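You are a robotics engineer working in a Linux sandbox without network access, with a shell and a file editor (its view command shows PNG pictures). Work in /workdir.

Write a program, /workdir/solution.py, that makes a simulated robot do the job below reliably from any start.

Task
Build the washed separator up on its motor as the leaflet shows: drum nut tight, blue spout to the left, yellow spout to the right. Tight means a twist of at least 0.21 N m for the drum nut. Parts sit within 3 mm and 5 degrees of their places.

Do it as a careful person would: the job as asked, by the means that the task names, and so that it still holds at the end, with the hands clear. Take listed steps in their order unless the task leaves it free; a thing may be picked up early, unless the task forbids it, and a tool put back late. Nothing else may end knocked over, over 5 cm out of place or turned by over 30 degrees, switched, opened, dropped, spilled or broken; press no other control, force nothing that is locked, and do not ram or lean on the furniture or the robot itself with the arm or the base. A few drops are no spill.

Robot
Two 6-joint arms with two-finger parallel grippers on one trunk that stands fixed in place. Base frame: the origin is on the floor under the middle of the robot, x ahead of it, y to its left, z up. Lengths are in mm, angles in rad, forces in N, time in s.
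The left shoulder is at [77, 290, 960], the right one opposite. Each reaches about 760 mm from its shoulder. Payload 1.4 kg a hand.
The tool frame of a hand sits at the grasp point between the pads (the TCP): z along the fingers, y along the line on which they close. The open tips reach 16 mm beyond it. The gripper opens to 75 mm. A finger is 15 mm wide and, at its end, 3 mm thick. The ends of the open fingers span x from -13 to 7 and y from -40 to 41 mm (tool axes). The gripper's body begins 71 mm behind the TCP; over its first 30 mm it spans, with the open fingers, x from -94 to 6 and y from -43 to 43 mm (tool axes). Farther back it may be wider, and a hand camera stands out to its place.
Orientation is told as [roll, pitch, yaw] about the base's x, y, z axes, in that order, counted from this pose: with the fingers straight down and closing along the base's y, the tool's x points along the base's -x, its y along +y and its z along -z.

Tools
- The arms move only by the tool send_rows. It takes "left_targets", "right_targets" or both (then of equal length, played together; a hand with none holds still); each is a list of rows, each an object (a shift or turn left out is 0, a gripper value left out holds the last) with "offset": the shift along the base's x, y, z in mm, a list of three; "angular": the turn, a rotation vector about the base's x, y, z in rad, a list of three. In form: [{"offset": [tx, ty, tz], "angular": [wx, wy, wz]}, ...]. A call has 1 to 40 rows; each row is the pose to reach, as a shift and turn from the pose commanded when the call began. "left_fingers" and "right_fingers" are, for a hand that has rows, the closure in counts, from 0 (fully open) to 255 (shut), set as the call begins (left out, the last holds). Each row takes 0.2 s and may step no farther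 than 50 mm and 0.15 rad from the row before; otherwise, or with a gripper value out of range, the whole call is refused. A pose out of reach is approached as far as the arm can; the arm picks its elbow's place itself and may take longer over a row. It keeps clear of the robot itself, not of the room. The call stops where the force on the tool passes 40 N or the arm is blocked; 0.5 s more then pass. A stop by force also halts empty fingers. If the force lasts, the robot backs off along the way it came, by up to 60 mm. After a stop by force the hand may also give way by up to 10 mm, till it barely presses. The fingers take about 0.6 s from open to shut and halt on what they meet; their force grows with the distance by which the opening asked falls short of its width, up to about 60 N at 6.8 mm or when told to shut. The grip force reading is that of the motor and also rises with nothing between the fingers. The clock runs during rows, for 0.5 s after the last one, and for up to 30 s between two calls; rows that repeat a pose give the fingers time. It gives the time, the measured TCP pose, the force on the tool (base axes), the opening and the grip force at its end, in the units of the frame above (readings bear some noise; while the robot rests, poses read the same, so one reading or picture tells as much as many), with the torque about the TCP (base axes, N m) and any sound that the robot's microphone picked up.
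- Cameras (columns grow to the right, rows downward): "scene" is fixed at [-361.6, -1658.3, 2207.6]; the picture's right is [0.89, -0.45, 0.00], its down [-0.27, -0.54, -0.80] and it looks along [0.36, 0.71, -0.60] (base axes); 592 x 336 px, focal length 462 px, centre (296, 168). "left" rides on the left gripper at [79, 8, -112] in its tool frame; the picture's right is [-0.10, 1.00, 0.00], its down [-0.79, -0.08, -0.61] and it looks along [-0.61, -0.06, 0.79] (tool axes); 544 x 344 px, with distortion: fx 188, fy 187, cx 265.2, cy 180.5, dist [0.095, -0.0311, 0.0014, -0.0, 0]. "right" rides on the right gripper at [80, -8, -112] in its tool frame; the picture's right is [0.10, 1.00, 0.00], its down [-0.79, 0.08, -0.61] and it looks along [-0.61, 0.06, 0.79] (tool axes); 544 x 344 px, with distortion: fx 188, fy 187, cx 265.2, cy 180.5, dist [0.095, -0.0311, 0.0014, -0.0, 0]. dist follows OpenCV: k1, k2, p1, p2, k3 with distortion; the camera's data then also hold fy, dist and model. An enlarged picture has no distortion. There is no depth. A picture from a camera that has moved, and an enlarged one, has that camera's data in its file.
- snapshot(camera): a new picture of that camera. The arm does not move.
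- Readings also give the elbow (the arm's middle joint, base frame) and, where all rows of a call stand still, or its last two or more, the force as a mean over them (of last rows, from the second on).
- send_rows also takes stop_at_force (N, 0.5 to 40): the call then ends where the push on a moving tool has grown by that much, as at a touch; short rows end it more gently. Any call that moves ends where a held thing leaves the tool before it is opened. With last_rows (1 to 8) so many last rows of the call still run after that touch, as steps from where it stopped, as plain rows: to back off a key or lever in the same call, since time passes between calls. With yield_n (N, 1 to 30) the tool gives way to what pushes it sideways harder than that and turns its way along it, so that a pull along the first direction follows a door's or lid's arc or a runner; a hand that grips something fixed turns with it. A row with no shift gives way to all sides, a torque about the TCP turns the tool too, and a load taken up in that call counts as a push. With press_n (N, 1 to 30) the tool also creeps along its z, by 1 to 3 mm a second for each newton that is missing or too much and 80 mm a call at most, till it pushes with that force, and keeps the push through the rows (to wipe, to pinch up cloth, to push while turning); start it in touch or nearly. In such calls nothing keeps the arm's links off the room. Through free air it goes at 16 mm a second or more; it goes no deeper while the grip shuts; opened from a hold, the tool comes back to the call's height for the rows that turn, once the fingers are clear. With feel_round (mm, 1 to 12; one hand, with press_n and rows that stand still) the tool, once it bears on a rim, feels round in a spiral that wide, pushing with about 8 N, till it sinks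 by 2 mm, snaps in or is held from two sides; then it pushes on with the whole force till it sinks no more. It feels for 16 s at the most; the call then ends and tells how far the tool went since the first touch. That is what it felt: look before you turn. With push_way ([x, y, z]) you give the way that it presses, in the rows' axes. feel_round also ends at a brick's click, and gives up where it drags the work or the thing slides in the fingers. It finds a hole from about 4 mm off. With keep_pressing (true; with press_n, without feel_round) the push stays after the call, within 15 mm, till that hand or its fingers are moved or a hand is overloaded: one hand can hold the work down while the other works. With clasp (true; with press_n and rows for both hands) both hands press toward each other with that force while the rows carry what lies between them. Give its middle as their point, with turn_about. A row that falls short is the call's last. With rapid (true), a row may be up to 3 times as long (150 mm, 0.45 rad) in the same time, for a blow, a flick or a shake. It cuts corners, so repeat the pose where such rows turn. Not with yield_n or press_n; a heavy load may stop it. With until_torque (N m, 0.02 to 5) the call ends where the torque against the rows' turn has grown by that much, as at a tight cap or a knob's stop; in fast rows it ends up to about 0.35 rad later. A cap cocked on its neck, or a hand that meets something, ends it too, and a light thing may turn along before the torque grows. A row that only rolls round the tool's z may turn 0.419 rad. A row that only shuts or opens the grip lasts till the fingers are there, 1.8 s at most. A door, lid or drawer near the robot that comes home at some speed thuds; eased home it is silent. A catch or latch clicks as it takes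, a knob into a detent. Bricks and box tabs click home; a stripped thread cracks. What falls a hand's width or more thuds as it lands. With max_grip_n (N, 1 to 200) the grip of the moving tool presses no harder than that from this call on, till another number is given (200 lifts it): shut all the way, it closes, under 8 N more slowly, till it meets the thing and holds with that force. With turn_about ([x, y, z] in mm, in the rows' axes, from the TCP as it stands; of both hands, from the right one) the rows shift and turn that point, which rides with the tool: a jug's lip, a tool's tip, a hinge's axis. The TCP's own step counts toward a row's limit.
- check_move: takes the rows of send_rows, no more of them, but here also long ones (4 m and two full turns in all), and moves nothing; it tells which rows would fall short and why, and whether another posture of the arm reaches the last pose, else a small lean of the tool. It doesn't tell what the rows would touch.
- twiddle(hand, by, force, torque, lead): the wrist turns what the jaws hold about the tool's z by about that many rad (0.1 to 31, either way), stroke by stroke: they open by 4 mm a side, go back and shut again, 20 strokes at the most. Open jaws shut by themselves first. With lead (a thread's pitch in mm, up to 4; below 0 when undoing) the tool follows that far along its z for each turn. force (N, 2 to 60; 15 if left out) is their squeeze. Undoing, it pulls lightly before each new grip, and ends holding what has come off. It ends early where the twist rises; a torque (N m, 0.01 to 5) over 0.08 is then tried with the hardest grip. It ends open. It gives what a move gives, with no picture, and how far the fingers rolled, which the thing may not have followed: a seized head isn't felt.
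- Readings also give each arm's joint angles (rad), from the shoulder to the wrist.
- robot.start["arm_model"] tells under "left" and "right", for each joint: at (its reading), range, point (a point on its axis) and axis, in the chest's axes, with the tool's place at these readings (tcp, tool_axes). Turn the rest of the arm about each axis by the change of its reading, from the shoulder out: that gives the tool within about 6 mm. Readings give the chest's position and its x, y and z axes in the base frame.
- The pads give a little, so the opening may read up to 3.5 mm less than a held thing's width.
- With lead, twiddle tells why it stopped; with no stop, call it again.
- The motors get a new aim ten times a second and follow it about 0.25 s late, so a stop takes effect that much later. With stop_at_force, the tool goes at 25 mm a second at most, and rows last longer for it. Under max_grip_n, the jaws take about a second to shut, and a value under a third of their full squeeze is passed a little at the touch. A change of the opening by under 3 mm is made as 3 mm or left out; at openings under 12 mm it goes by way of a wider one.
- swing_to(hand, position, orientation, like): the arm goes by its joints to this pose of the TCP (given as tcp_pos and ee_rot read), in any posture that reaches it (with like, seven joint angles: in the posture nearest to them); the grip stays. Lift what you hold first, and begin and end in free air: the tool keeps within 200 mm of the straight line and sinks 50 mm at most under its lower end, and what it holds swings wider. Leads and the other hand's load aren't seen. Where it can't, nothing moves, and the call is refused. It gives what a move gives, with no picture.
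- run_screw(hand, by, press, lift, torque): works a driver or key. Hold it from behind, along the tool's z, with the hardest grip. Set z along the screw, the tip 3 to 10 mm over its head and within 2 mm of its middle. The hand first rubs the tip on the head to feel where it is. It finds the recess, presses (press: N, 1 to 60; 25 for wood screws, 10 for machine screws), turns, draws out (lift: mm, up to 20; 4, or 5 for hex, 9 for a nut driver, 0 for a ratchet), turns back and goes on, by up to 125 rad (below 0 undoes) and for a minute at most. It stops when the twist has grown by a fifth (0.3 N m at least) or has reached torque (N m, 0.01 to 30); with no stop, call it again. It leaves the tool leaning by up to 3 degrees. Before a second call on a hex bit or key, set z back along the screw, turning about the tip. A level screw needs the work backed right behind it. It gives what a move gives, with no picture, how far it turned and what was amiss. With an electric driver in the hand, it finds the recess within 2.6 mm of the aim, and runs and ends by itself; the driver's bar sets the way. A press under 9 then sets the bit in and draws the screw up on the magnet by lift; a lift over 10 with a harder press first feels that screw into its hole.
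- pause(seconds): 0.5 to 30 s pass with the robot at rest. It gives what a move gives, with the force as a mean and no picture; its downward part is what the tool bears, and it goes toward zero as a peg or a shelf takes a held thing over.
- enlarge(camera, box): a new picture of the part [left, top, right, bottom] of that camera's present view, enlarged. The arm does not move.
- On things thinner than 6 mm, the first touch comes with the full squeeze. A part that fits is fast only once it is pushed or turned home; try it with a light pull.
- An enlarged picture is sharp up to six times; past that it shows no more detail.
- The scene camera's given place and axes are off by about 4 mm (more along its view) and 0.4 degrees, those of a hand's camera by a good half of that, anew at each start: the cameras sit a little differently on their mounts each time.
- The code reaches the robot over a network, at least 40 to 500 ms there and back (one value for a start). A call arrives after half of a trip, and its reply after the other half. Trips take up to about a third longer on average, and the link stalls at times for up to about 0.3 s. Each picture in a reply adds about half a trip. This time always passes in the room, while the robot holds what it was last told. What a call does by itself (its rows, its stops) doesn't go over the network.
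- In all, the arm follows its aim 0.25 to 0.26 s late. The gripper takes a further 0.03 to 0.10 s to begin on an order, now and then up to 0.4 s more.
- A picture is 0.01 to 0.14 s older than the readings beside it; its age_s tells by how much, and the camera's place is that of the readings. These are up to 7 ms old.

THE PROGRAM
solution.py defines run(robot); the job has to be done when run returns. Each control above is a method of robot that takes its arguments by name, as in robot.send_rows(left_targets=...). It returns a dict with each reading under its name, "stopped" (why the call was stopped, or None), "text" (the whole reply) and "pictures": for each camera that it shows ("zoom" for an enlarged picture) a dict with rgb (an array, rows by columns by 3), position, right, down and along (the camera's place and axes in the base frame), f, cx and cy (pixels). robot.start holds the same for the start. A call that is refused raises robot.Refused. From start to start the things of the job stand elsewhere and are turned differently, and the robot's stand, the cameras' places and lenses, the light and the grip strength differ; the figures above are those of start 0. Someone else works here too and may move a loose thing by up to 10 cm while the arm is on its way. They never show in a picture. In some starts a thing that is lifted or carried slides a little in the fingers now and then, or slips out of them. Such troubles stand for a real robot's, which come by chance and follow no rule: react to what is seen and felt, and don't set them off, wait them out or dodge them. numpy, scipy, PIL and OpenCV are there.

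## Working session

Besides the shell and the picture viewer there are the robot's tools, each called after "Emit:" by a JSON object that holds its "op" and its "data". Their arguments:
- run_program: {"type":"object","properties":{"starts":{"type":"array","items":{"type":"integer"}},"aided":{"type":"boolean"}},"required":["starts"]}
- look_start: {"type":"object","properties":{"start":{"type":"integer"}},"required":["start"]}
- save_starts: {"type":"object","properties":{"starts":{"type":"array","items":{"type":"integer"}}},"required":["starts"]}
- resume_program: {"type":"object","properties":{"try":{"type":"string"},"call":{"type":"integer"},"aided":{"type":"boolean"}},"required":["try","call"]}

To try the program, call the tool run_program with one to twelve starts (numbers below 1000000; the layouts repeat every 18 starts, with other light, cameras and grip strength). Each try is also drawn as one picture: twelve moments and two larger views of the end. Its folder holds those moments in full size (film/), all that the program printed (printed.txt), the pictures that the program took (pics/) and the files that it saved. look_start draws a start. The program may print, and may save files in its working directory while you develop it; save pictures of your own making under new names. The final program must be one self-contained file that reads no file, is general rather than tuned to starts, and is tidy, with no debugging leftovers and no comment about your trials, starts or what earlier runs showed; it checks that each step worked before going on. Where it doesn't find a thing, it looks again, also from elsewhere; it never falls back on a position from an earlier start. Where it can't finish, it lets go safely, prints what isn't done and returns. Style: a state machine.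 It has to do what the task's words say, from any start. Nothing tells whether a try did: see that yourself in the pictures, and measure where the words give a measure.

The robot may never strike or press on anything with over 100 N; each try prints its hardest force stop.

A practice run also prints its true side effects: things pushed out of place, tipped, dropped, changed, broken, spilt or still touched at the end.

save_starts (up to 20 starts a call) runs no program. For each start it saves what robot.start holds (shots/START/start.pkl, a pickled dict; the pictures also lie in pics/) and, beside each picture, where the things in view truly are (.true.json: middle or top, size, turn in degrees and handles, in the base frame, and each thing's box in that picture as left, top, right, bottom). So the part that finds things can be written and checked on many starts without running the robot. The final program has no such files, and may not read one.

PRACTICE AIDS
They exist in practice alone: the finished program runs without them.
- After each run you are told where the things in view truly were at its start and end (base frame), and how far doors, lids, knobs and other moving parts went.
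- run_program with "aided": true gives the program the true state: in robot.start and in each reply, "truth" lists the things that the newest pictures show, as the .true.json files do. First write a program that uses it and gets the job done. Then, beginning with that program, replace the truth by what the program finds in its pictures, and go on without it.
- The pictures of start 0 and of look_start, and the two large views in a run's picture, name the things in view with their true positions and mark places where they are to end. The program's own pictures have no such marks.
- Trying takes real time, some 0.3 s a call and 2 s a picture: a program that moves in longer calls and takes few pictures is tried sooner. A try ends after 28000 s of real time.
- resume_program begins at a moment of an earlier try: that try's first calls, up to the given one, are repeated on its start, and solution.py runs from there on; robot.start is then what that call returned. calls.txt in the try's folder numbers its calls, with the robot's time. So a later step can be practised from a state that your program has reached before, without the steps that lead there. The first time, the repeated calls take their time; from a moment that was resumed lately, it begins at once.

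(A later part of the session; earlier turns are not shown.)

```bash
cd /workdir && ls && wc -l src/*.py && cat solution.py && cat dev.py && cat resume.json
```

```text
__pycache__
cal1.py
cal2.py
cal3.py
dev.py
f1.py
f2.py
geom.py
gm.py
h1.py
kin.py
lg.sh
lib.py
m1.py
m2.py
m3.py
meas.py
mont.py
nut.sh
o1.py
p1.py
p2.py
p3.py
p4.py
pics
q1.py
resume.json
rs.py
runs
shots
solution.py
src
start0
t1.py
t2.py
v
vis.py
  159 src/a_geo.py
  358 src/b_vis.py
  139 src/ba_parts.py
  119 src/c_cal.py
  223 src/d_arm.py
  314 src/e_plan.py
  235 src/f_find.py
  357 src/g_job.py
 1904 total
exec(open('/workdir/dev.py').read())
def run(robot):
    r,job=start_job(robot)
    L,Rr=job.arms.values(); L.other,Rr.other=Rr,L
    for a in (L,Rr): a.push=np.zeros(6)
    h=job.strokes.holder; c=h.commanded
    tcp, _, points, axes = chain(h.posture.q)
    h.push=np.array([axis @ np.cross(tcp - point, -4.5 * UP) for point, axis in zip(points, axes)]) / 1000/h.STIFFNESS; h.trim=h.trim-h.push
    job.strokes.seat=job.scene.motor.body.point(157); job.twists=list(job.TWISTS); job.misses=0; job.turned=0; job.sight_nut()
    job.MOST_TROUBLES=2
    drive(r,job)
# development harness: logs calls, fits and states of a try
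exec(open('/workdir/lib.py').read())
import traceback,shutil
T0=time.time(); LIMIT=3000
class Overtime(Exception): pass
LOG=None; VIEWS=[]; R=None
def log(*a):
    print(f'[{R.n} {R.t:.0f}s]',*a,file=LOG,flush=True)
class Spy:
    def __init__(s,robot,n=0): s.r=robot; s.n=n; s.t=0; s.start=robot.start; s.Refused=robot.Refused; s.truth=robot.start.get('truth'); s.seen={}
    def __getattr__(s,name):
        f=getattr(s.r,name)
        def call(**k):
            if time.time()-T0>LIMIT: raise Overtime()
            r=f(**k); s.n+=1; s.t=r.get('time',s.t)
            if r.get('truth'): s.truth=r['truth']
            if name not in('snapshot','enlarge'):
                h='left' if 'left_targets' in k or k.get('hand')=='left' else 'right'
                g='left' if h=='right' else 'right'
                o={a:b for a,b in k.items() if 'targets' not in a}
                extra=[l for l in r['text'].split('\n') if not l.startswith(('time','left','right','chest'))]
                log('   ',name,h[0],len(k.get(h+'_targets',[])),o or '','->',r[h+'_tcp_pos'],'F',r[h+'_contact_force'],'M',r[h+'_moment'],'open',r[h+'_opening'],r[h+'_gripper_force'],('| O',r[g+'_tcp_pos'],r[g+'_contact_force'],r[g+'_moment']) if r[g+'_gripper_force']>5 else '',('STOP '+r['stopped']) if r['stopped'] else '',' '.join(extra)[:300] if not s.truth else ' '.join(e for e in extra if 'truth' not in e[:8])[:300])
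            return r
        return call
def flush():
    if VIEWS:
        n,v,fits=VIEWS.pop()
        im=draw(v,[f for f,_,_,_ in fits][-4:],others=(),label=f'{n} '+' '.join(f'{sname(f.shape)} {f.support:.2f}' for f,_,_,_ in fits[-3:]))
        cv2.imwrite(f'v/{n:04d}.jpg',im,[1,88]); dump((v,fits),f'v/{n:04d}.pkl')
def setup(robot,n=0):
    global LOG,R
    LOG=open('log.txt','w'); R=Spy(robot,n); os.makedirs('v',exist_ok=True); os.makedirs('s',exist_ok=True)
    look,mt=Arm.look,sol.match
    def look2(self,points=None):
        flush(); v=look(self,points); VIEWS.append((R.n,v,[])); return v
    def match2(view,guess,leeway,others=()):
        f=mt(view,guess,leeway,others)
        if VIEWS and VIEWS[-1][1] is view: VIEWS[-1][2].append((f,Body(guess.shape,guess.pos,guess.rot),leeway,[Body(o.shape,o.pos,o.rot) for o in others]))
        log('  fit',sname(f.shape) if isinstance(f.shape,Shape) else 'STACK',f'sup {f.support:.2f} col {f.colour:.2f} n {f.count:.0f} at',f.pos.round(1),'d',(f.pos-guess.pos).round(1),'tilt',np.degrees(f.rot[:2,2]).round(1),'sd',np.sqrt(np.diag(f.covariance))[:3].round(2))
        return f
    Arm.look=look2; sol.match=match2; sol.log=log
    return R
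NAMES={'blue spout':'skim milk spout','yellow spout':'cream spout'}
def true_foot(T,kind,near):
    c=[t for t in T if t['name']==NAMES.get(kind.name,kind.name)]
    if not c: return None,None
    t=min(c,key=lambda t:norm(np.array(t['centre'][:2])-near[:2])); p=np.array(t['centre'][:2]+[t['foot_top_z'][0]])
    if kind.tube: p=p-39.2*np.array([np.cos(t['yaw']*DEG),np.sin(t['yaw']*DEG),0])
    return p,t
def truth_line(job):
    p=job.part
    if p is None or not R.truth or p.kind is MOTOR: return ''
    near=job.held().pos if p.hold else (p.body.pos if p.body is not None else job.scene.motor.body.pos)
    c=[t for t in R.truth if t['name']==NAMES.get(p.kind.name,p.kind.name)]
    if not c: return ''
    t=min(c,key=lambda t:norm(np.array(t['centre'])-near-UP*(p.kind.shape.top/2+2)))
    return f"believed {near.round(1)} true {t['centre']} z{t['foot_top_z']} tilt {t['tilt']} yaw {t['yaw']}"
def start_job(robot):
    if robot.start.get('time',1)>0:
        import json; st=os.getcwd().split('_start')[-1].split('_')[0]; f=json.load(open('/workdir/resume.json'))[st]
        r=setup(robot,int(os.path.basename(f)[:4])); job=undump(f,r); log('resumed',f)
        for p,q in zip(job.scene.parts,Scene(None,None).parts):
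            p.seat=q.seat
            for k,v in q.__dict__.items(): p.__dict__.setdefault(k,v)
    else:
        r=setup(robot); job=Job(r)
    return r,job
def drive(r,job,until=lambda j:False):
    try:
        while job.state and not until(job):
            log('==',job.state,job.part.kind.name if job.part else '',truth_line(job))
            was=job.state; job.step()
            if was=='choose' and job.state=='approach':
                pl=job.plan; f=lambda r:(round(bearing(r[:,1])/DEG-90),round(lean(r)/DEG))
                log('plan',job.part.kind.name,pl.arm.name,pl.side,f(pl.take_rot),f(pl.put_rot),round(pl.cost,1),'' if pl.final else f'VIA {pl.goal.pos}')
            mv=job.eyes.motor_views; job.eyes.motor_views=[]
            dump(job,f's/{r.n:04d}_{job.state}_{job.part.kind.name.split()[-1] if job.part else 0}.pkl',r); job.eyes.motor_views=mv
    except Exception: traceback.print_exc(file=sys.stdout)
    flush(); print('ended in',job.state,job.part.kind.name if job.part else '',r.n,'calls')
{"7": "/workdir/runs/011_start7/s/0091_align_base.pkl", "4": "/workdir/runs/023_start4/s/0470_turn_nut_nut.pkl"}
```

```bash
cd /workdir && cat src/g_job.py
```

```text
# ---------------------------------------------------------------- the job

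class Job:
    """The state machine. Each state is a method that returns the name of the next one."""
    MOST_STEPS = 500
    MOST_TROUBLES = 6
    BEARING = 4.5
    TWISTS = (0.2, 0.42, 0.42)

    def __init__(self, robot):
        self.robot = robot
        self.calibration, self.arms = make_arms(robot)
        self.scene = Scene(self.calibration, self.arms)
        self.eyes = Eyes(self.scene)
        self.state, self.steps = 'survey', 0
        self.part = self.scene.motor
        self.plan = self.arm = self.goal = self.strokes = None

    def step(self):
        self.steps += 1
        try:
            self.state = getattr(self, self.state)()
        except (Trouble, self.robot.Refused) as trouble:
            print('Trouble in state %s: %s' % (self.state, trouble))
            log('TROUBLE', trouble)
            self.part.troubles += 1
            self.state = 'recover' if self.part.troubles < self.MOST_TROUBLES else 'give_up'
        if self.state and self.steps > self.MOST_STEPS:
            self.state = 'give_up'

    # ------------------------------------------------------------ helpers

    def seat_of(self, part):
        motor = self.scene.motor.body
        return Body(part.kind.shape, motor.point(part.seat), motor.rot @ about(2, part.kind.tube or 0))

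    def held(self):
        """Where the part in the hand is now."""
        pos, rot = self.arm.pose()
        return Body(self.part.kind.shape, pos + rot @ self.part.hold[0], rot @ self.part.hold[1])

    def note_hold(self, body):
        pos, rot = self.arm.pose()
        self.part.hold = rot.T @ (body.pos - pos), rot.T @ body.rot

    def holding(self):
        width = self.part.kind.grip.width
        return max(width - 5, 0.8) < self.arm.opening < width + 3

    def check_hold(self):
        if not self.holding():
            raise Trouble('the %s is not in the hand' % self.part.kind.name)

    def hand_for(self, lift, rot):
        """The hand's pose, near this attitude, that holds the part upright so high over its goal."""
        offset, turned = self.part.hold
        rot = swing(rot @ turned[:, 2], UP) @ rot
        if self.part.kind.tube:
            rot = about(2, bearing(self.goal.rot[:, 0]) - bearing(rot @ turned[:, 0])) @ rot
        return self.goal.pos + lift * UP - rot @ offset, rot

    def over_motor(self, pos):
        return norm((pos - self.scene.motor.body.pos) * FLAT) < 45

    def fit_stack(self, view, others, leeway=3.0):
        bodies = [self.scene.motor.body] + [part.body for part in self.scene.parts if part.placed]
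        return match(view, Body(Stack(bodies), bodies[0].pos), (leeway, leeway, leeway, 0.002 * leeway), others)

    def stack_points(self):
        """Points round the top of what is built so far, to aim a picture by."""
        wide = [part for part in [self.scene.motor] + self.scene.parts if part.kind.shape.radius > 50
                and (part.placed or part.kind is MOTOR)]
        return frame_points(wide[-1].body, 6)[:24]

    # ------------------------------------------------------------ finding and taking a part

    def survey(self):
        self.eyes.survey()
        return 'choose'

    def choose(self):
        self.eyes.learn()
        waiting = [part for part in self.scene.parts if not part.placed]
        if not waiting:
            return 'finish'
        self.part, self.arm = waiting[0], None
        if self.part.body is None:
            return 'search'
        self.plan = Plan(self.scene, self.part, self.seat_of(self.part))
        self.arm, self.goal = self.plan.arm, self.plan.goal
        return 'approach'

    def search(self):
        self.eyes.search(self.part)
        if self.part.body is None:
            raise Trouble('the %s is not to be seen' % self.part.kind.name)
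        return 'choose'

    def approach(self):
        """Comes down over the part in stages, and makes sure at each that it is still there."""
        arm, part, kind, rot = self.arm, self.part, self.part.kind, self.plan.take_rot
        for stage, above in enumerate(Plan.STAND_OFF):
            pos = kind.grip.hand_place(part.body.pos, rot, self.plan.side) + (kind.depth() + above) * UP
            if stage:
                arm.move(pos, rot, 90)
            else:
                self.eyes.travel(arm, pos, rot, kind.grip.opening)
            view, fit = self.eyes.examine(arm, part.body, (2.5, 2.5, 1.5, 0.015) if stage else (5, 5, 2.5, 0.02), part)
            if fit.support < 0.55:
                part.forget(part.body.pos)
                raise Trouble('the %s is not where it was' % kind.name)
            if not stage and part.landmark is not None and norm(fit.pos - part.body.pos) < 8:
                self.calibration.add(arm.name, view, fit, part.landmark, part.height)
            part.body.pos = fit.pos
            turned = tube_bearing(view, part.body, self.scene.bodies(part), 0.5) if kind.tube else None
            part.body.rot = part.body.rot @ about(2, turned or 0)
        return 'grasp'

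    def grasp(self):
        arm, part, kind, rot = self.arm, self.part, self.part.kind, self.plan.take_rot
        pos = kind.grip.hand_place(part.body.pos, rot, self.plan.side)
        if arm.move(pos, rot, 40):
            raise Trouble('the hand met something on its way to the %s' % kind.name)
        arm.settle(pos, (1.5, 1.5, 1.2))
        arm.grip(0, kind.grip.force)
        self.check_hold()
        self.note_hold(part.body)
        part.forget(part.body.pos)
        arm.move(pos + self.plan.lift * UP, rot, 50)
        self.check_hold()
        return 'carry'

    # ------------------------------------------------------------ putting it in its place

    def carry(self):
        kind = self.part.kind
        lift = kind.clear + Plan.HOVER - self.part.seat if self.plan.final else 35
        self.eyes.travel(self.arm, *self.hand_for(lift, self.plan.put_rot), part=self.part)
        self.check_hold()
        return 'align'

    def align(self):
        """Measures, in one picture, how the part sits in the hand and where its seat is."""
        arm, part, kind = self.arm, self.part, self.part.kind
        points = [frame_points(self.held(), 10)] + [self.stack_points()] * self.plan.final
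        if kind.tube:
            points.append(carried(TUBE, self.held().pos, self.held().rot)[:, :3])
        view = arm.look(np.vstack(points))
        fit = match(view, self.held(), (2.5, 2.5, 2.5, 0.06))
        if fit.support < 0.5:
            raise Trouble('the %s is not to be seen in the hand' % kind.name)
        turned = tube_bearing(view, fit, [], 0.5) if kind.tube else None
        log('   tube', turned and turned / DEG)
        fit.rot = fit.rot @ about(2, turned or 0)
        self.note_hold(fit)
        if self.plan.final:
            stack = self.fit_stack(view, [fit])
            if stack.support < 0.5:
                raise Trouble('the separator does not look as it should')
            self.goal.pos = stack.point(kind.mouth) + (part.seat - kind.mouth) * UP
        return 'insert' if self.plan.final else 'set_down'

    def insert(self):
        arm, part, kind = self.arm, self.part, self.part.kind
        rot = self.hand_for(0, self.plan.put_rot)[1]
        mouth = kind.mouth - part.seat
        for lift, tolerance in ((kind.clear - part.seat, (2.5, 2.5, 3)), (mouth + 6, (1, 1, 2.5))):
            pos, rot = self.hand_for(lift, rot)
            arm.move(pos, rot, 60)
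            arm.settle(pos, tolerance)
            self.check_hold()
        log('   at mouth', arm.pose()[0] - pos)
        for lift in sorted({max(mouth - 8, kind.drop - 2), kind.drop - 2}, reverse=True):
            pos, rot = self.hand_for(lift, rot)
            arm.move(pos, rot, 30)
            log('   inserted', lift, arm.pose()[0] - pos)
            for radius in (2.5, 4.5, 7, 9):
                if (arm.pose()[0] - pos)[2] > 4.5:
                    arm.circle(pos, rot, radius)
                    log('   felt', lift, arm.pose()[0] - pos)
            self.check_hold()
            if (arm.pose()[0] - pos)[2] > 4.5:
                raise Trouble('the %s does not go home' % kind.name)
        return 'release'

    def set_down(self):
        pos, rot = self.hand_for(8, self.plan.put_rot)
        self.arm.move(pos, rot, 60)
        self.arm.move(pos - 12 * UP, rot, 20)
        return 'release'

    def release(self):
        arm, part, kind = self.arm, self.part, self.part.kind
        arm.grip(kind.grip.opening)
        part.hold, part.body = None, self.goal
        pos, rot = arm.pose()
        arm.move(pos + self.plan.retreat() * UP, rot, 60)
        return 'check'

    def check(self):
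        """Sees whether the part sits where it should; if not, it is taken again from where it is."""
        arm, part, kind = self.arm, self.part, self.part.kind
        seat = part.seat + (kind is NUT) * NUT.drop
        if self.plan.final:
            part.body.pos = self.goal.pos + (seat - part.seat) * UP
        points = [frame_points(part.body, 10)] + [self.stack_points()] * self.plan.final
        if kind.tube:
            points.append(carried(TUBE, part.body.pos, part.body.rot)[:, :3])
        view = arm.look(np.vstack(points))
        fit = match(view, part.body, (2, 2, 2.5, 0.03), self.scene.bodies(part))
        if fit.support < 0.45:
            part.forget(part.body.pos)
            raise Trouble('the %s is not in its place' % kind.name)
        turned = tube_bearing(view, fit, self.scene.bodies(part), 0.5) if kind.tube else None
        part.body = Body(kind.shape, fit.pos, part.body.rot @ about(2, turned or 0))
        if not self.plan.final:
            part.height, part.landmark = 0, self.calibration.new_landmark(fit.pos)
            return 'choose'
        miss = fit.pos - self.fit_stack(view, [fit]).point(seat)
        log('   sits', kind.name, miss, round(lean(fit.rot) / DEG, 1), turned and round(turned / DEG, 1))
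        if kind is NUT:
            return 'hold_drum'
        part.body, part.placed = self.seat_of(part), True
        return 'choose'

    # ------------------------------------------------------------ tightening the nut

    def hold_drum(self):
        """One hand takes the drum by its cover, the other comes over the nut."""
        cover = next(part for part in self.scene.parts if part.kind is COVER)
        strokes = Strokes(self.scene, cover, self.part)
        log('   strokes', strokes.holder.name, np.array([strokes.hold_yaw, strokes.hold_pitch, strokes.pitch, strokes.start, strokes.end]) / DEG)
        holder, self.arm = strokes.holder, strokes.turner
        self.eyes.travel(holder, *strokes.holder_pose(2), Arm.WIDEST)
        self.strokes = strokes
        for stage in (1, 0):
            view = holder.look(np.vstack([frame_points(cover.body, 25), frame_points(self.part.body, 10)]))
            stack = self.fit_stack(view, [self.part.body], 4)
            if stack.support < 0.5:
                raise Trouble('the drum does not look as it should')
            cover.body.pos = stack.point(cover.seat)
            pos, rot = strokes.holder_pose(stage)
            holder.move(pos, rot, 30)
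            holder.settle(pos, (1.5, 1.5, 2))
        holder.grip(0, DRUM_GRIP.force)
        if abs(holder.opening - DRUM_GRIP.width + 1) > 3:
            raise Trouble('the drum is not in the hand')
        holder.press(self.BEARING)
        self.eyes.go(self.arm, self.arm.joints(*strokes.turner_pose(strokes.start, 28)), TURNING_GRIP.opening)
        self.sight_nut()
        self.arm.move(*strokes.turner_pose(strokes.start), 40)
        self.turned, self.twists, self.misses = 0.0, list(self.TWISTS), 0
        return 'turn_nut'

    def sight_nut(self):
        """Finds the nut's seat anew with the turning hand's camera, and tells how high over it the nut is."""
        nut, strokes = self.part, self.strokes
        view = self.arm.look(np.vstack([frame_points(nut.body, 10), self.stack_points()]))
        fit, stack = match(view, nut.body, (2.5, 2.5, 4, 0.03)), self.fit_stack(view, [nut.body], 2)
        log('   nut', fit.pos - stack.point(nut.seat), [(t['name'], t['yaw'], t['foot_top_z'][0], t['tilt']) for t in self.robot.truth or [] if t['name'] in ('drum base', 'drum cover', 'drum nut')])
        if fit.support < 0.5:
            raise Trouble('the drum nut is not to be seen on the drum')
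        if stack.support > 0.45:
            strokes.seat = stack.point(nut.seat)
        nut.body.pos, strokes.seat[:2] = fit.pos, fit.pos[:2]
        return fit.pos[2] - strokes.seat[2]

    def turn_nut(self):
        """One stroke. The twists are asked for in turn, and each counts when the stroke ends on it."""
        arm, strokes = self.arm, self.strokes
        running = len(self.twists) == len(self.TWISTS)
        arm.settle(strokes.turner_pose(strokes.start)[0], (3, 3, 1.5))
        arm.grip(0, TURNING_GRIP.force)
        on_nut, stopped = -3.5 < arm.opening - TURNING_GRIP.width < -0.4, None
        if on_nut:
            yaws = np.linspace(strokes.start, strokes.end, 50)
            stopped = arm.trace(*strokes.turner_pose(yaws, -0.5), 200, pace=1.12 if running else 0.6,
                                until_torque=self.twists[0])
            on_nut = -3.5 < arm.opening - TURNING_GRIP.width < -0.4
        too_low = arm.opening > TURNING_GRIP.width - 1
        arm.grip(TURNING_GRIP.opening)
        strokes.holder.press(self.BEARING)
        reached = strokes.start - wrap(strokes.start - bearing(arm.pose()[1][:, 1]) + np.pi / 2)
        self.turned += strokes.start - reached
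        self.part.body.pos[2] = max(self.part.body.pos[2] - (strokes.start - reached) / (2 * np.pi) * THREAD_LEAD,
                                    strokes.seat[2])
        arm.trace(*strokes.turner_pose(np.linspace(reached, strokes.start, 50)), 200, pace=1.12)
        if not on_nut:
            self.misses += 1
            strokes.seat[2] += 1.5 if too_low else -1.5
        elif stopped and 'torque' in stopped:
            if running and self.sight_nut() > 3.5:
                self.misses += 1
            else:
                self.twists.pop(0)
        elif not running:
            self.twists = [0.8 * twist for twist in self.twists]
        if not self.twists:
            return 'leave_drum'
        if self.misses > 5 or self.turned > 2 * np.pi * 15 / THREAD_LEAD or self.twists[-1] < 0.24:
            raise Trouble('the drum nut does not get tight')
        return 'turn_nut'

    def leave_drum(self):
        self.let_drum_go()
        self.part.body, self.part.placed = self.seat_of(self.part), True
        return 'choose'

    def let_drum_go(self):
        strokes, self.strokes = self.strokes, None
        holder, turner = strokes.holder, strokes.turner
        pos, rot = turner.pose()
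        if norm(pos - strokes.seat) < 40:
            turner.grip(TURNING_GRIP.opening)
            turner.move(pos + 28 * UP, rot, 50)
        self.eyes.rest(turner)
        holder.press(0)
        holder.grip(Arm.WIDEST)
        for stage in (1, 2):
            holder.move(*strokes.holder_pose(stage), 40)

    # ------------------------------------------------------------ setbacks and the end

    def recover(self):
        """Gets the hands free after a setback, and picks the job up where it stands."""
        arm, part = self.arm, self.part
        if part.kind is MOTOR:
            return 'survey'
        if self.strokes:
            self.let_drum_go()
            return 'hold_drum'
        if arm is None:
            return 'choose'
        if part.hold is not None:
            pos = self.held().pos
            if self.holding():
                clear = self.calibration.table + (part.kind.clear + Plan.HOVER if self.over_motor(pos) else 60)
                self.eyes.rise(arm, clear - pos[2])
                return 'carry'
            part.hold = None
            if self.over_motor(pos) and self.plan.final:
                return 'release'
            part.forget(pos)
        elif arm.opening < part.kind.grip.opening - 3:
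            arm.grip(part.kind.grip.opening)
        self.eyes.rise(arm, part.kind.depth() + 20)
        return 'choose'

    def give_up(self):
        return None

    def finish(self):
        for arm in self.arms.values():
            self.eyes.rest(arm)
        return None
```

```bash
cd /workdir && cat src/a_geo.py src/ba_parts.py src/c_cal.py
```

```text
import cv2
import numpy as np
from scipy.sparse.csgraph import dijkstra
from scipy.spatial import Delaunay
from scipy.spatial.distance import cdist
from scipy.spatial.transform import Rotation

# Lengths are in mm and angles in rad. A hand's attitude is the identity with the fingers straight
# down and the camera on the robot's side; "hand axes" are the base axes carried along with it.
HANDS = ('left', 'right')
UP = np.array([0., 0., 1.])
FLAT = np.array([1., 1., 0.])
LEVEL = np.eye(3)
DEG = np.pi / 180


class Trouble(Exception):
    """A step did not work."""


def norm(v):
    return np.linalg.norm(v, axis=-1)


def unit(v):
    return v / (norm(v)[..., None] + 1e-12)


def wrap(angle):
    return (angle + np.pi) % (2 * np.pi) - np.pi


def bearing(v):
    return np.arctan2(v[..., 1], v[..., 0])


def about(axis, angle):
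    """Rotation matrices about the x, y or z axis (0, 1, 2)."""
    angle = np.asarray(angle, float)
    i, j = (axis + 1) % 3, (axis + 2) % 3
    m = np.zeros(angle.shape + (3, 3))
    m[..., axis, axis] = 1
    m[..., i, i] = m[..., j, j] = np.cos(angle)
    m[..., j, i] = np.sin(angle)
    m[..., i, j] = -m[..., j, i]
    return m


def turn(vector):
    vector = np.asarray(vector, float)
    return Rotation.from_rotvec(vector.reshape(-1, 3)).as_matrix().reshape(vector.shape + (3,))


def turn_vector(matrix):
    return Rotation.from_matrix(matrix).as_rotvec()


def swing(a, b):
    """The shortest rotation from direction a to direction b."""
    axis = np.cross(a, b)
    return turn(unit(axis) * np.arctan2(norm(axis), np.dot(a, b)))


def apply(matrix, v):
    return (matrix @ np.asarray(v, float)[..., None])[..., 0]


def inverse(matrix):
    return np.swapaxes(matrix, -1, -2)


def attitude(yaw, pitch):
    """Fingers leaning by pitch from straight down toward the bearing yaw, jaws level."""
    return about(2, yaw) @ about(1, -np.asarray(pitch, float))


def lean(rot):
    return np.arccos(np.clip(rot[2, 2], -1, 1))


# ---------------------------------------------------------------- the arms' kinematics

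UPPER_ARM = np.array([0., 0., 264.])
FOREARM = np.array([245., 0., 60.])
SHOULDER = np.array([20., 0., 0.])
WRIST = np.array([0., 0., -74.])
TOOL = np.array([-44., 0., -166.3])
JOINT_LOW = np.array([-2.0, -1.0, 0.55, -1.53, -1.53, -2.05])
JOINT_HIGH = np.array([2.0, 2.05, 2.75, 1.53, 1.53, 2.05])
LINK_MASS = (1.24, 0.85, 0.46, 0.35, 0.8)


def chain(q):
    """TCP, attitude, joint points and joint axes, from the foot of the arm."""
    q = np.moveaxis(q, -1, 0)
    plane = about(2, q[0])
    shoulder = apply(plane, SHOULDER)
    elbow = shoulder + apply(plane @ about(1, q[1]), UPPER_ARM)
    cuff = elbow + apply(plane @ about(1, q[1] + q[2] - np.pi / 2), FOREARM)
    pitched = plane @ about(1, q[1] + q[2] + q[3] - np.pi)
    wrist = cuff + apply(pitched, WRIST)
    rot = pitched @ about(0, q[4]) @ about(2, q[5])
    side = plane[..., 1]
    return (wrist + apply(rot, TOOL), rot, [0 * shoulder, shoulder, elbow, cuff, wrist, wrist],
            [plane[..., 2], side, side, side, pitched[..., 0], rot[..., 2]])


def joints_for(pos, rot):
    """The elbow-up joint angles for a pose; a pose out of reach gives a stretched elbow."""
    wrist = pos - apply(rot, TOOL)
    yaw = bearing(wrist)
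    back = about(2, -yaw)
    m = back @ rot
    pitch = np.arctan2(m[..., 0, 2], m[..., 2, 2])
    cuff = apply(back, wrist) - apply(about(1, pitch), WRIST) - SHOULDER
    a, b = norm(UPPER_ARM), norm(FOREARM)
    bend = np.arccos(np.clip((norm(cuff) ** 2 - a * a - b * b) / (2 * a * b), -1, 1))
    lift = np.arctan2(cuff[..., 0], cuff[..., 2]) - np.arctan2(b * np.sin(bend), a + b * np.cos(bend))
    elbow = bend + np.arctan2(FOREARM[2], FOREARM[0])
    return np.stack([yaw, lift, elbow, pitch + np.pi - lift - elbow,
                     -np.arcsin(np.clip(m[..., 1, 2], -1, 1)),
                     np.arctan2(m[..., 1, 0], m[..., 1, 1])], -1)


def joint_room(q):
    return np.minimum(q - JOINT_LOW, JOINT_HIGH - q).min(-1)


def gravity_torques(q):
    _, rot, p, axes = chain(q)
    centres = [(p[1] + p[2]) / 2, (p[2] + p[3]) / 2, 0.4 * p[3] + 0.6 * p[4] + 30 * axes[4], p[4],
               p[4] + apply(rot, [-8, 0, -70])]
    torques = np.zeros(q.shape)
    for j in range(1, 6):
        arm = sum(m * (c - p[j]) for m, c in zip(LINK_MASS[j - 1:], centres[j - 1:]))
        torques[..., j] = 9.81e-3 * (arm[..., 0] * axes[j][..., 1] - arm[..., 1] * axes[j][..., 0])
    return torques


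# How a real arm departs from its readings. Each error has a usual value and a spread.
ZERO, GIVE, FOOT_TILT, FOOT_SHIFT, CAMERA_SHIFT, CAMERA_TURN = (
    slice(0, 6), slice(6, 12), slice(12, 15), slice(15, 18), slice(18, 21), slice(21, 24))
USUAL = np.r_[np.zeros(6), np.array([0, .04, 0, .45, .7, 0]) * DEG, np.zeros(12)]
SPREAD = np.r_[np.array([.6, 1, 1.2, 3.5, 1.5, 2.5, 0, .03, .08, .3, .4, 0, .5, .9, 0]) * DEG,
               12, 3, 2.5, 1.4, 1.4, 1.4, np.full(3, .2 * DEG)]
PLAY_BY_MOTION = np.array([.1, 0, 0, 0, .03, .03]) * DEG
PLAY_BY_WEIGHT = np.array([0, 0, 0, .06, .06, .06]) * DEG


def joint_errors(errors, torques, slack):
    return (errors[..., ZERO] + errors[..., GIVE] * torques
            + PLAY_BY_WEIGHT * np.tanh(torques / 0.03) - PLAY_BY_MOTION * slack)


def true_pose(errors, q, torques, slack):
    """Where the hand really is, from the nominal foot, at the read joint angles q."""
    pos, rot, _, _ = chain(q + joint_errors(errors, torques, slack))
    tilt = turn(errors[..., FOOT_TILT])
    return apply(tilt, pos) + errors[..., FOOT_SHIFT], tilt @ rot


# ---------------------------------------------------------------- the separator's parts

class Grip:
    """How a part is held: the pads' point `pad` (x, z in hand axes) meets it at this height, on
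    its axis or, with an offset, on its wall. The jaws come with a gap on each side."""

    def __init__(self, height, width, gap, force, pad=(0, -9), offset=0.0):
        self.height, self.width, self.force, self.offset = height, width, force, offset
        self.opening = width + 2 * gap
        self.pad = np.array([pad[0], 0., pad[1]])

    def hand_place(self, foot, rot, side):
        """The TCP for a hand with this attitude on an upright part with its foot there."""
        return foot + self.height * UP + side * self.offset * rot[..., 1] - apply(rot, self.pad)


class Kind:
    """A sort of part. Heights are those of its foot over the table: rest where it is laid out,
    clear where it passes over what takes it, mouth where it begins to engage, seat when home.
    It goes onto another kind, is let go `drop` over its seat, and lifted by `lift` to get it free."""

    def __init__(self, name, shape, grip, onto, rest, clear, mouth, seat, drop=0.0, lift=25.0, tube=None):
        self.name, self.shape, self.grip, self.onto, self.tube = name, shape, grip, onto, tube
        self.rest, self.clear, self.mouth, self.seat, self.drop, self.lift = rest, clear, mouth, seat, drop, lift

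    def depth(self):
        """How far the fingertips go down beside it."""
        return self.shape.top - self.grip.height + 9


def spout_shape(colour, top):
    return Shape([(40, 0), (51, 0), (51, 6), (58, 6), (58, top), (51.9, top), (51.9, 7.4), (41, 7.4), (41, 15), (40, 15)],
                 colour, [(58, top, 0, 1), (51.87, top, 0, 1), (58, 6, 0, .6)], [(58, 6, 58, top, .5)],
                 [(55, top), (58, top / 2 + 3), (51.8, top - 8)])


MOTOR = Kind('motor', Shape(
    [(0, 0), (76, 0), (76, 8.7), (67, 8.7), (58, 86), (58, 106), (51.9, 106), (51.9, 86), (13.7, 86), (13.7, 87.5),
     (5, 87.5), (5, 98), (3.7, 100), (0, 100)], 'pale',
    [(58, 106, 0, 1), (51.89, 106, 0, 1), (13.68, 87.57, 0, 1), (76.1, 0.7, 0, .5), (51.9, 85.9, 0, .3)],
    [(58, 88, 58, 106, 1)], [(55, 106), (35, 86), (58, 95), (71, 8.7)]), None, None, rest=0, clear=0, mouth=0, seat=0)
BASE = Kind('drum base', Shape(
    [(0, 0), (35, 0), (35, 17.5), (29.65, 17.5), (29.65, 19), (26.5, 19), (14.5, 32), (14.5, 33.7), (9, 33.7), (9, 81),
     (7.4, 83), (5.9, 83), (5.9, 45), (0, 45)], 'pale',
    [(35, 17.5, 1, 1), (29.65, 17.5, 0, .3), (14.48, 33.7, 0, .7), (5.86, 83, -1, 1.5), (7.44, 83, 0, .7)],
    [(9, 34, 9, 80, 1)], [(32.3, 17.5), (21, 25), (11.8, 33.7)]),
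    Grip(60, 18, 10, 60), MOTOR, rest=0, clear=116, mouth=100, seat=87.5)
RING = Kind('rubber ring', Shape(
    [(31, 2), (32.5, 0.4), (34, 2), (32.5, 3.6)], 'black',
    [(32.35, 2, -1, 1, 2), (32.35, 2, 1, 1, -2)], patches=[(32.5, 4)]),
    Grip(2, 4, 5, 12, (-1.5, -12), 32.5), BASE, rest=20, clear=180, mouth=125, seat=105, drop=12)
DISC = Kind('cone disc', Shape(
    [(27.7, 0), (29, 0), (14.6, 16.35), (9.7, 16.35), (9.7, 15.4), (14.1, 15.4)], 'pale',
    [(29, 0, 0, 1), (14.6, 16.35, 0, .6), (9.7, 16.35, 0, 1)], [(29, 0, 14.6, 16.35, 1)], [(22, 8), (12, 16.35)]),
    Grip(0.3, 58, 6, 20, (-1.5, -12)), BASE, rest=20, clear=179, mouth=155, seat=107, drop=14, lift=32)
DIVIDER = Kind('dividing disc', Shape(
    [(27.7, 0), (29, 0), (14.6, 16.35), (13.5, 16.35), (13.5, 26.7), (9.65, 26.7), (9.65, 15.4), (14.1, 15.4)], 'red',
    [(29, 0, 0, 1), (13.47, 26.7, 0, 1), (9.62, 26.7, 0, 1), (13.47, 16.3, 0, .5)], [(29, 0, 14.6, 16.35, 1)],
    [(22, 8), (11.6, 26.7)]),
    Grip(25, 27, 8, 30, (-1, -11)), BASE, rest=20, clear=179, mouth=155, seat=125, drop=2, lift=32)
COVER = Kind('drum cover', Shape(
    [(31, 0), (34.5, 0), (34.5, 19.5), (17.5, 38.75), (17.5, 48), (9.7, 48), (9.7, 39), (14, 39), (31, 19)], 'pale',
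    [(34.5, 19.5, 1, 1), (17.5, 48, 1, 1), (9.7, 48, -1, 1), (17.5, 38.75, 0, .6)],
    [(34.5, 19.5, 17.5, 38.75, .7), (34.5, 1, 34.5, 19.5, .7), (17.5, 39, 17.5, 48, .7)], [(26, 29.2), (13.6, 48)]),
    Grip(47, 35, 8, 60, (-1, -11)), BASE, rest=0, clear=179, mouth=131.5, seat=109)
NUT = Kind('drum nut', Shape(
    [(9.2, 0), (16, 0), (16, 10), (15, 11), (9.2, 11)], 'brass',
    [(15.45, 11, 1, 1), (9.33, 11, -1, 1.5)], patches=[(12.2, 11)], rough=0.55),
    Grip(9, 32, 8, 60, (-1, -11)), BASE, rest=0, clear=178, mouth=170.5, seat=157, drop=9)
SKIM_SPOUT = Kind('blue spout', spout_shape('blue', 34), Grip(27, 6, 7, 60, offset=55), MOTOR,
                  rest=0, clear=180, mouth=106, seat=100, tube=np.pi / 2)
CREAM_SPOUT = Kind('yellow spout', spout_shape('yellow', 50), Grip(43, 6, 7, 60, offset=55), SKIM_SPOUT,
                   rest=0, clear=180, mouth=134, seat=128, tube=-np.pi / 2)
CHAMBER = Kind('float chamber', Shape(
    [(0, 0), (51, 0), (51, 6), (58, 6), (58, 10.2), (29.5, 10.2), (29.5, 43), (26.8, 43), (26.8, 9), (0, 9)], 'pale',
    [(58, 10.2, 0, 1), (29.53, 43, 0, 1), (26.79, 43, 0, 1), (58, 6, 0, .5)], [(29.5, 11, 29.5, 43, .3)],
    [(50, 10.2), (38, 10.2), (28.2, 43)]),
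    Grip(30, 59, 8, 60), CREAM_SPOUT, rest=0, clear=188, mouth=178, seat=172)
FLOAT = Kind('float', Shape(
    [(0, 0), (23.5, 0), (23.5, 9), (22, 10.6), (6, 10.6), (6, 21), (5, 22), (0, 22)], 'orange',
    [(23.5, 8.8, 0, 1), (23.5, 1.1, 0, 1), (6.05, 10.6, 0, .5), (5.7, 21.2, 0, .3)], patches=[(19, 10.6), (12, 10.6)]),
    Grip(20, 12, 6, 25, (-1, -11)), CHAMBER, rest=0, clear=224, mouth=215, seat=181, drop=6)
BOWL = Kind('milk bowl', Shape(
    [(6, 0), (30, 0), (30, 12), (58, 15), (73, 26), (81, 50), (83, 76), (85.6, 76.5), (85.6, 78), (81.5, 78), (79, 50),
     (71, 28), (57, 18), (9.5, 15), (9.5, 26.5), (6, 26.5)], 'pale',
    [(85.65, 78, 1, .7), (81.5, 78, 0, 1), (6, 26.5, -1, 1.5), (9.5, 26.5, 0, .7)],
    patches=[(83.5, 78), (20, 16), (36, 17)]),
    Grip(70, 3, 10, 60, offset=80.5), CHAMBER, rest=0, clear=226, mouth=215, seat=207)
PLUG = Kind('milk plug', Shape(
    [(0, 0), (4.5, 0), (4.5, 76), (11, 76), (11, 89), (10, 90), (0, 90)], 'green',
    [(10.85, 89.5, 0, 1), (10.8, 76.2, 0, 1)], [(4.5, 30, 4.5, 76, 1), (11, 76, 11, 89, 1)],
    [(6, 90), (11, 83), (4.5, 50)]),
    Grip(85, 22, 8, 30), BOWL, rest=5, clear=245, mouth=233, seat=220, lift=34)
HARDEST = 200
DRUM_GRIP = Grip(11, 69, 3, HARDEST, (-1, -10))
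TURNING_GRIP = Grip(10.5, 32, 8, HARDEST, (-1, -11))
THREAD_LEAD = 1.5
DISC_PITCH = 3.0
LEAFLET = [BASE, RING] + 6 * [DISC] + [DIVIDER, COVER, NUT, SKIM_SPOUT, CREAM_SPOUT, CHAMBER, FLOAT, BOWL, PLUG]

# What the parts are laid out on, measured from their feet.
PEG = Shape([(0, -20), (58, -20), (58, -11), (13, -11), (9, 19.5), (0, 19.5)])
BOARD = Shape([(0, -20), (58, -20), (58, -11), (0, -11)])
STAND = Shape([(0, -5), (26, -5), (26, 19), (0, 19)])
BOARD_TOP = 9.0
SUPPORTS = {DISC: PEG, DIVIDER: PEG, RING: BOARD, PLUG: STAND}
RAILS = np.array([(x, y, -3, 3.5) for x in np.linspace(-36, 36, 13) for y in (-14, 14)])
TUBE = np.array([(x, 0, 18 - (x - 58) * 0.08, 11.5 - (x - 58) * 0.03) for x in np.linspace(64, 128, 7)])
LUG_EDGES = np.array([(x, side * y, 4, 0, 1, 0) for side in (1, -1) for x in (-10, 10) for y in np.linspace(80, 96, 9)])


def tube_bearing(view, body, others, reach=np.pi):
    """Where a spout's tube points, as a turn from the body's x axis, or None if it is not seen."""
    angles = np.arange(-reach, reach, 0.25 * DEG)
    line = np.c_[np.linspace(72, 126, 10), np.zeros(10), np.linspace(17, 12.5, 10)]
    points = body.pos + line @ inverse(about(2, angles)) @ body.rot.T
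    pixels = view.project(points)
    shown = view.at(view.hidden, pixels) == 0
    for other in (body, *others):
        shown &= ~other.hides(points.reshape(-1, 3), view.eye).reshape(shown.shape)
    hits = view.at(view.coloured(body.shape.colour), pixels) & shown
    middle = np.convolve(np.tile(hits.sum(1), 3), np.ones(31), 'same')[len(angles):2 * len(angles)].argmax()
    near = abs(wrap(angles - angles[middle])) < 0.25
    offsets = wrap(angles[near] - angles[middle])[:, None]
    width = hits[near].sum(0) * 0.25 * DEG * line[:, 0]
    whole = (width > 12) & (width < 45) & (shown[near] | (abs(offsets) > 15 / line[:, 0])).all(0)
    if whole.sum() < 3:
        return None
    return angles[middle] + np.median((offsets * hits[near]).sum(0)[whole] / hits[near].sum(0)[whole])


def lug_scores(view, motor, angles):
    """How well the motor's two lugs show for each turn of the motor."""
    facing = inverse(about(2, angles))
    shown = ~motor.hides(motor.pos + LUG_EDGES[:, :3], view.eye)
    edges = LUG_EDGES[shown]
    return shown.mean() * view.edge_share(motor.pos + edges[:, :3] @ facing, edges[:, 3:] @ facing, np.ones(len(edges)), 1)


# ---------------------------------------------------------------- learning the arms' errors

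class Posture:
    """An arm's read joint angles, with the state of the play in its gears (-1 to 1)."""

    def __init__(self, q, slack=0):
        self.q, self.slack, self.torques = q, slack, gravity_torques(q)


class Calibration:
    """Finds each arm's errors from all that its camera has seen of upright things."""
    TABLE_GUESS = (730.0, 20.0)
    WORK_POSE = np.array([340., 0., -160.])

    def __init__(self, feet, mounts):
        self.feet, self.mounts = feet, mounts
        self.scaled = {hand: np.zeros(len(SPREAD)) for hand in HANDS}
        self.table = self.TABLE_GUESS[0]
        self.landmarks = []
        self.sightings = {hand: [] for hand in HANDS}
        self.tips = {hand: [] for hand in HANDS}
        self.home = Posture(joints_for(self.WORK_POSE, LEVEL))

    def errors(self, hand):
        return USUAL + SPREAD * self.scaled[hand]

    def mount(self, hand, errors=None):
        """The camera's place and axes in hand axes."""
        errors = self.errors(hand) if errors is None else errors
        eye, axes = self.mounts[hand]
        return eye + errors[..., CAMERA_SHIFT], axes @ turn(errors[..., CAMERA_TURN])

    def hand_pose(self, hand, posture, errors=None):
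        errors = self.errors(hand) if errors is None else errors
        pos, rot = true_pose(errors, posture.q, posture.torques, posture.slack)
        return pos + self.feet[hand], rot

    def camera_pose(self, hand, posture, errors=None):
        pos, rot = self.hand_pose(hand, posture, errors)
        eye, axes = self.mount(hand, errors)
        return pos + apply(rot, eye), rot @ axes

    def joints(self, hand, pos, rot, slack=0):
        """The joint readings at which the hand truly has this pose."""
        errors = self.errors(hand)
        back = turn(-errors[FOOT_TILT])
        q = joints_for(apply(back, pos - self.feet[hand] - errors[FOOT_SHIFT]), back @ rot)
        return q - joint_errors(errors, gravity_torques(q - errors[ZERO]), slack)

    def new_landmark(self, pos):
        self.landmarks.append(np.array(pos[:2]))
        return len(self.landmarks) - 1

    def add(self, hand, view, fit, landmark, height):
        """Takes in a fit of an upright thing that stands so high over the table."""
        ray = fit.pos - view.eye
        noise = fit.covariance + np.diag([.5, .5, .5, .2 * DEG, .2 * DEG]) ** 2
        noise[:3, :3] += np.outer(ray, ray) * 0.004 ** 2
        self.sightings[hand].append((
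            view.posture.q, view.posture.slack, view.axes, fit.measured.pos - view.eye,
            fit.measured.rot[:, 2], np.linalg.inv(np.linalg.cholesky(noise)), landmark, height))

    def place(self, landmark, height):
        return np.r_[self.landmarks[landmark], self.table + height]

    def misfits(self, hand, scaled, sightings, places):
        """Weighted misfits of the sightings for each row of scaled errors, and their slopes by place."""
        q, slack, axes_then, offset, axis, whiten = sightings
        eye, axes = self.camera_pose(hand, Posture(q, slack), (USUAL + SPREAD * scaled)[:, None])
        back = axes_then @ inverse(axes)
        miss = np.concatenate([apply(back, places - eye) - offset, np.cross(axis, back[..., 2])[..., :2]], -1)
        return apply(whiten, miss), whiten[..., :3] @ back[0]

    def side_misfits(self, hand, scaled):
        """Misfits of the fingertips' images, and of a TCP that is read nearly right at work."""
        errors = USUAL + SPREAD * scaled
        rows = [(self.hand_pose(hand, self.home, errors)[0] - self.feet[hand] - self.WORK_POSE) / 2.5]
        eye, axes = self.mount(hand, errors)
        for point, ray in self.tips[hand]:
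            seen = apply(inverse(axes), point - eye)
            rows.append((seen[:, :2] - ray * seen[:, 2:]) / 0.3)
        return np.hstack(rows)

    def solve(self, rounds=2):
        n = len(SPREAD)
        size = 2 * n + 1 + 2 * len(self.landmarks)
        for _ in range(rounds):
            normal = np.diag(np.r_[np.ones(2 * n), self.TABLE_GUESS[1] ** -2, np.full(size - 2 * n - 1, 1e-5)])
            pull = np.zeros(size)
            pull[2 * n] = (self.TABLE_GUESS[0] - self.table) / self.TABLE_GUESS[1] ** 2
            for k, hand in enumerate(HANDS):
                own = slice(k * n, (k + 1) * n)
                trial = self.scaled[hand] + 1e-3 * np.eye(n + 1, n, -1)
                side = self.side_misfits(hand, trial)
                slope = (side[1:] - side[0]) / 1e-3
                normal[own, own] += slope @ slope.T
                pull[own] -= slope @ side[0] + self.scaled[hand]
                if not self.sightings[hand]:
                    continue
                data = [np.array(column) for column in zip(*self.sightings[hand])]
                marks, heights = data[-2:]
                places = np.c_[np.array(self.landmarks)[marks], self.table + heights]
                miss, by_place = self.misfits(hand, trial, data[:-2], places)
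                slope = np.zeros((len(marks), 5, size))
                slope[..., own] = np.moveaxis(miss[1:] - miss[0], 0, -1) / 1e-3
                slope[..., 2 * n] = by_place[..., 2]
                for axis in (0, 1):
                    slope[np.arange(len(marks)), :, 2 * n + 1 + 2 * marks + axis] = by_place[..., axis]
                trust = np.repeat(1 / np.sqrt(1 + norm(miss[0]) ** 2 / 12), 5)
                slope = slope.reshape(-1, size)
                normal += slope.T @ (slope * trust[:, None])
                pull -= slope.T @ (trust * miss[0].ravel())
            step = np.linalg.solve(normal, pull)
            for k, hand in enumerate(HANDS):
                self.scaled[hand] = self.scaled[hand] + step[k * n:(k + 1) * n]
            self.table += step[2 * n]
            self.landmarks = [p + d for p, d in zip(self.landmarks, step[2 * n + 1:].reshape(-1, 2))]
```

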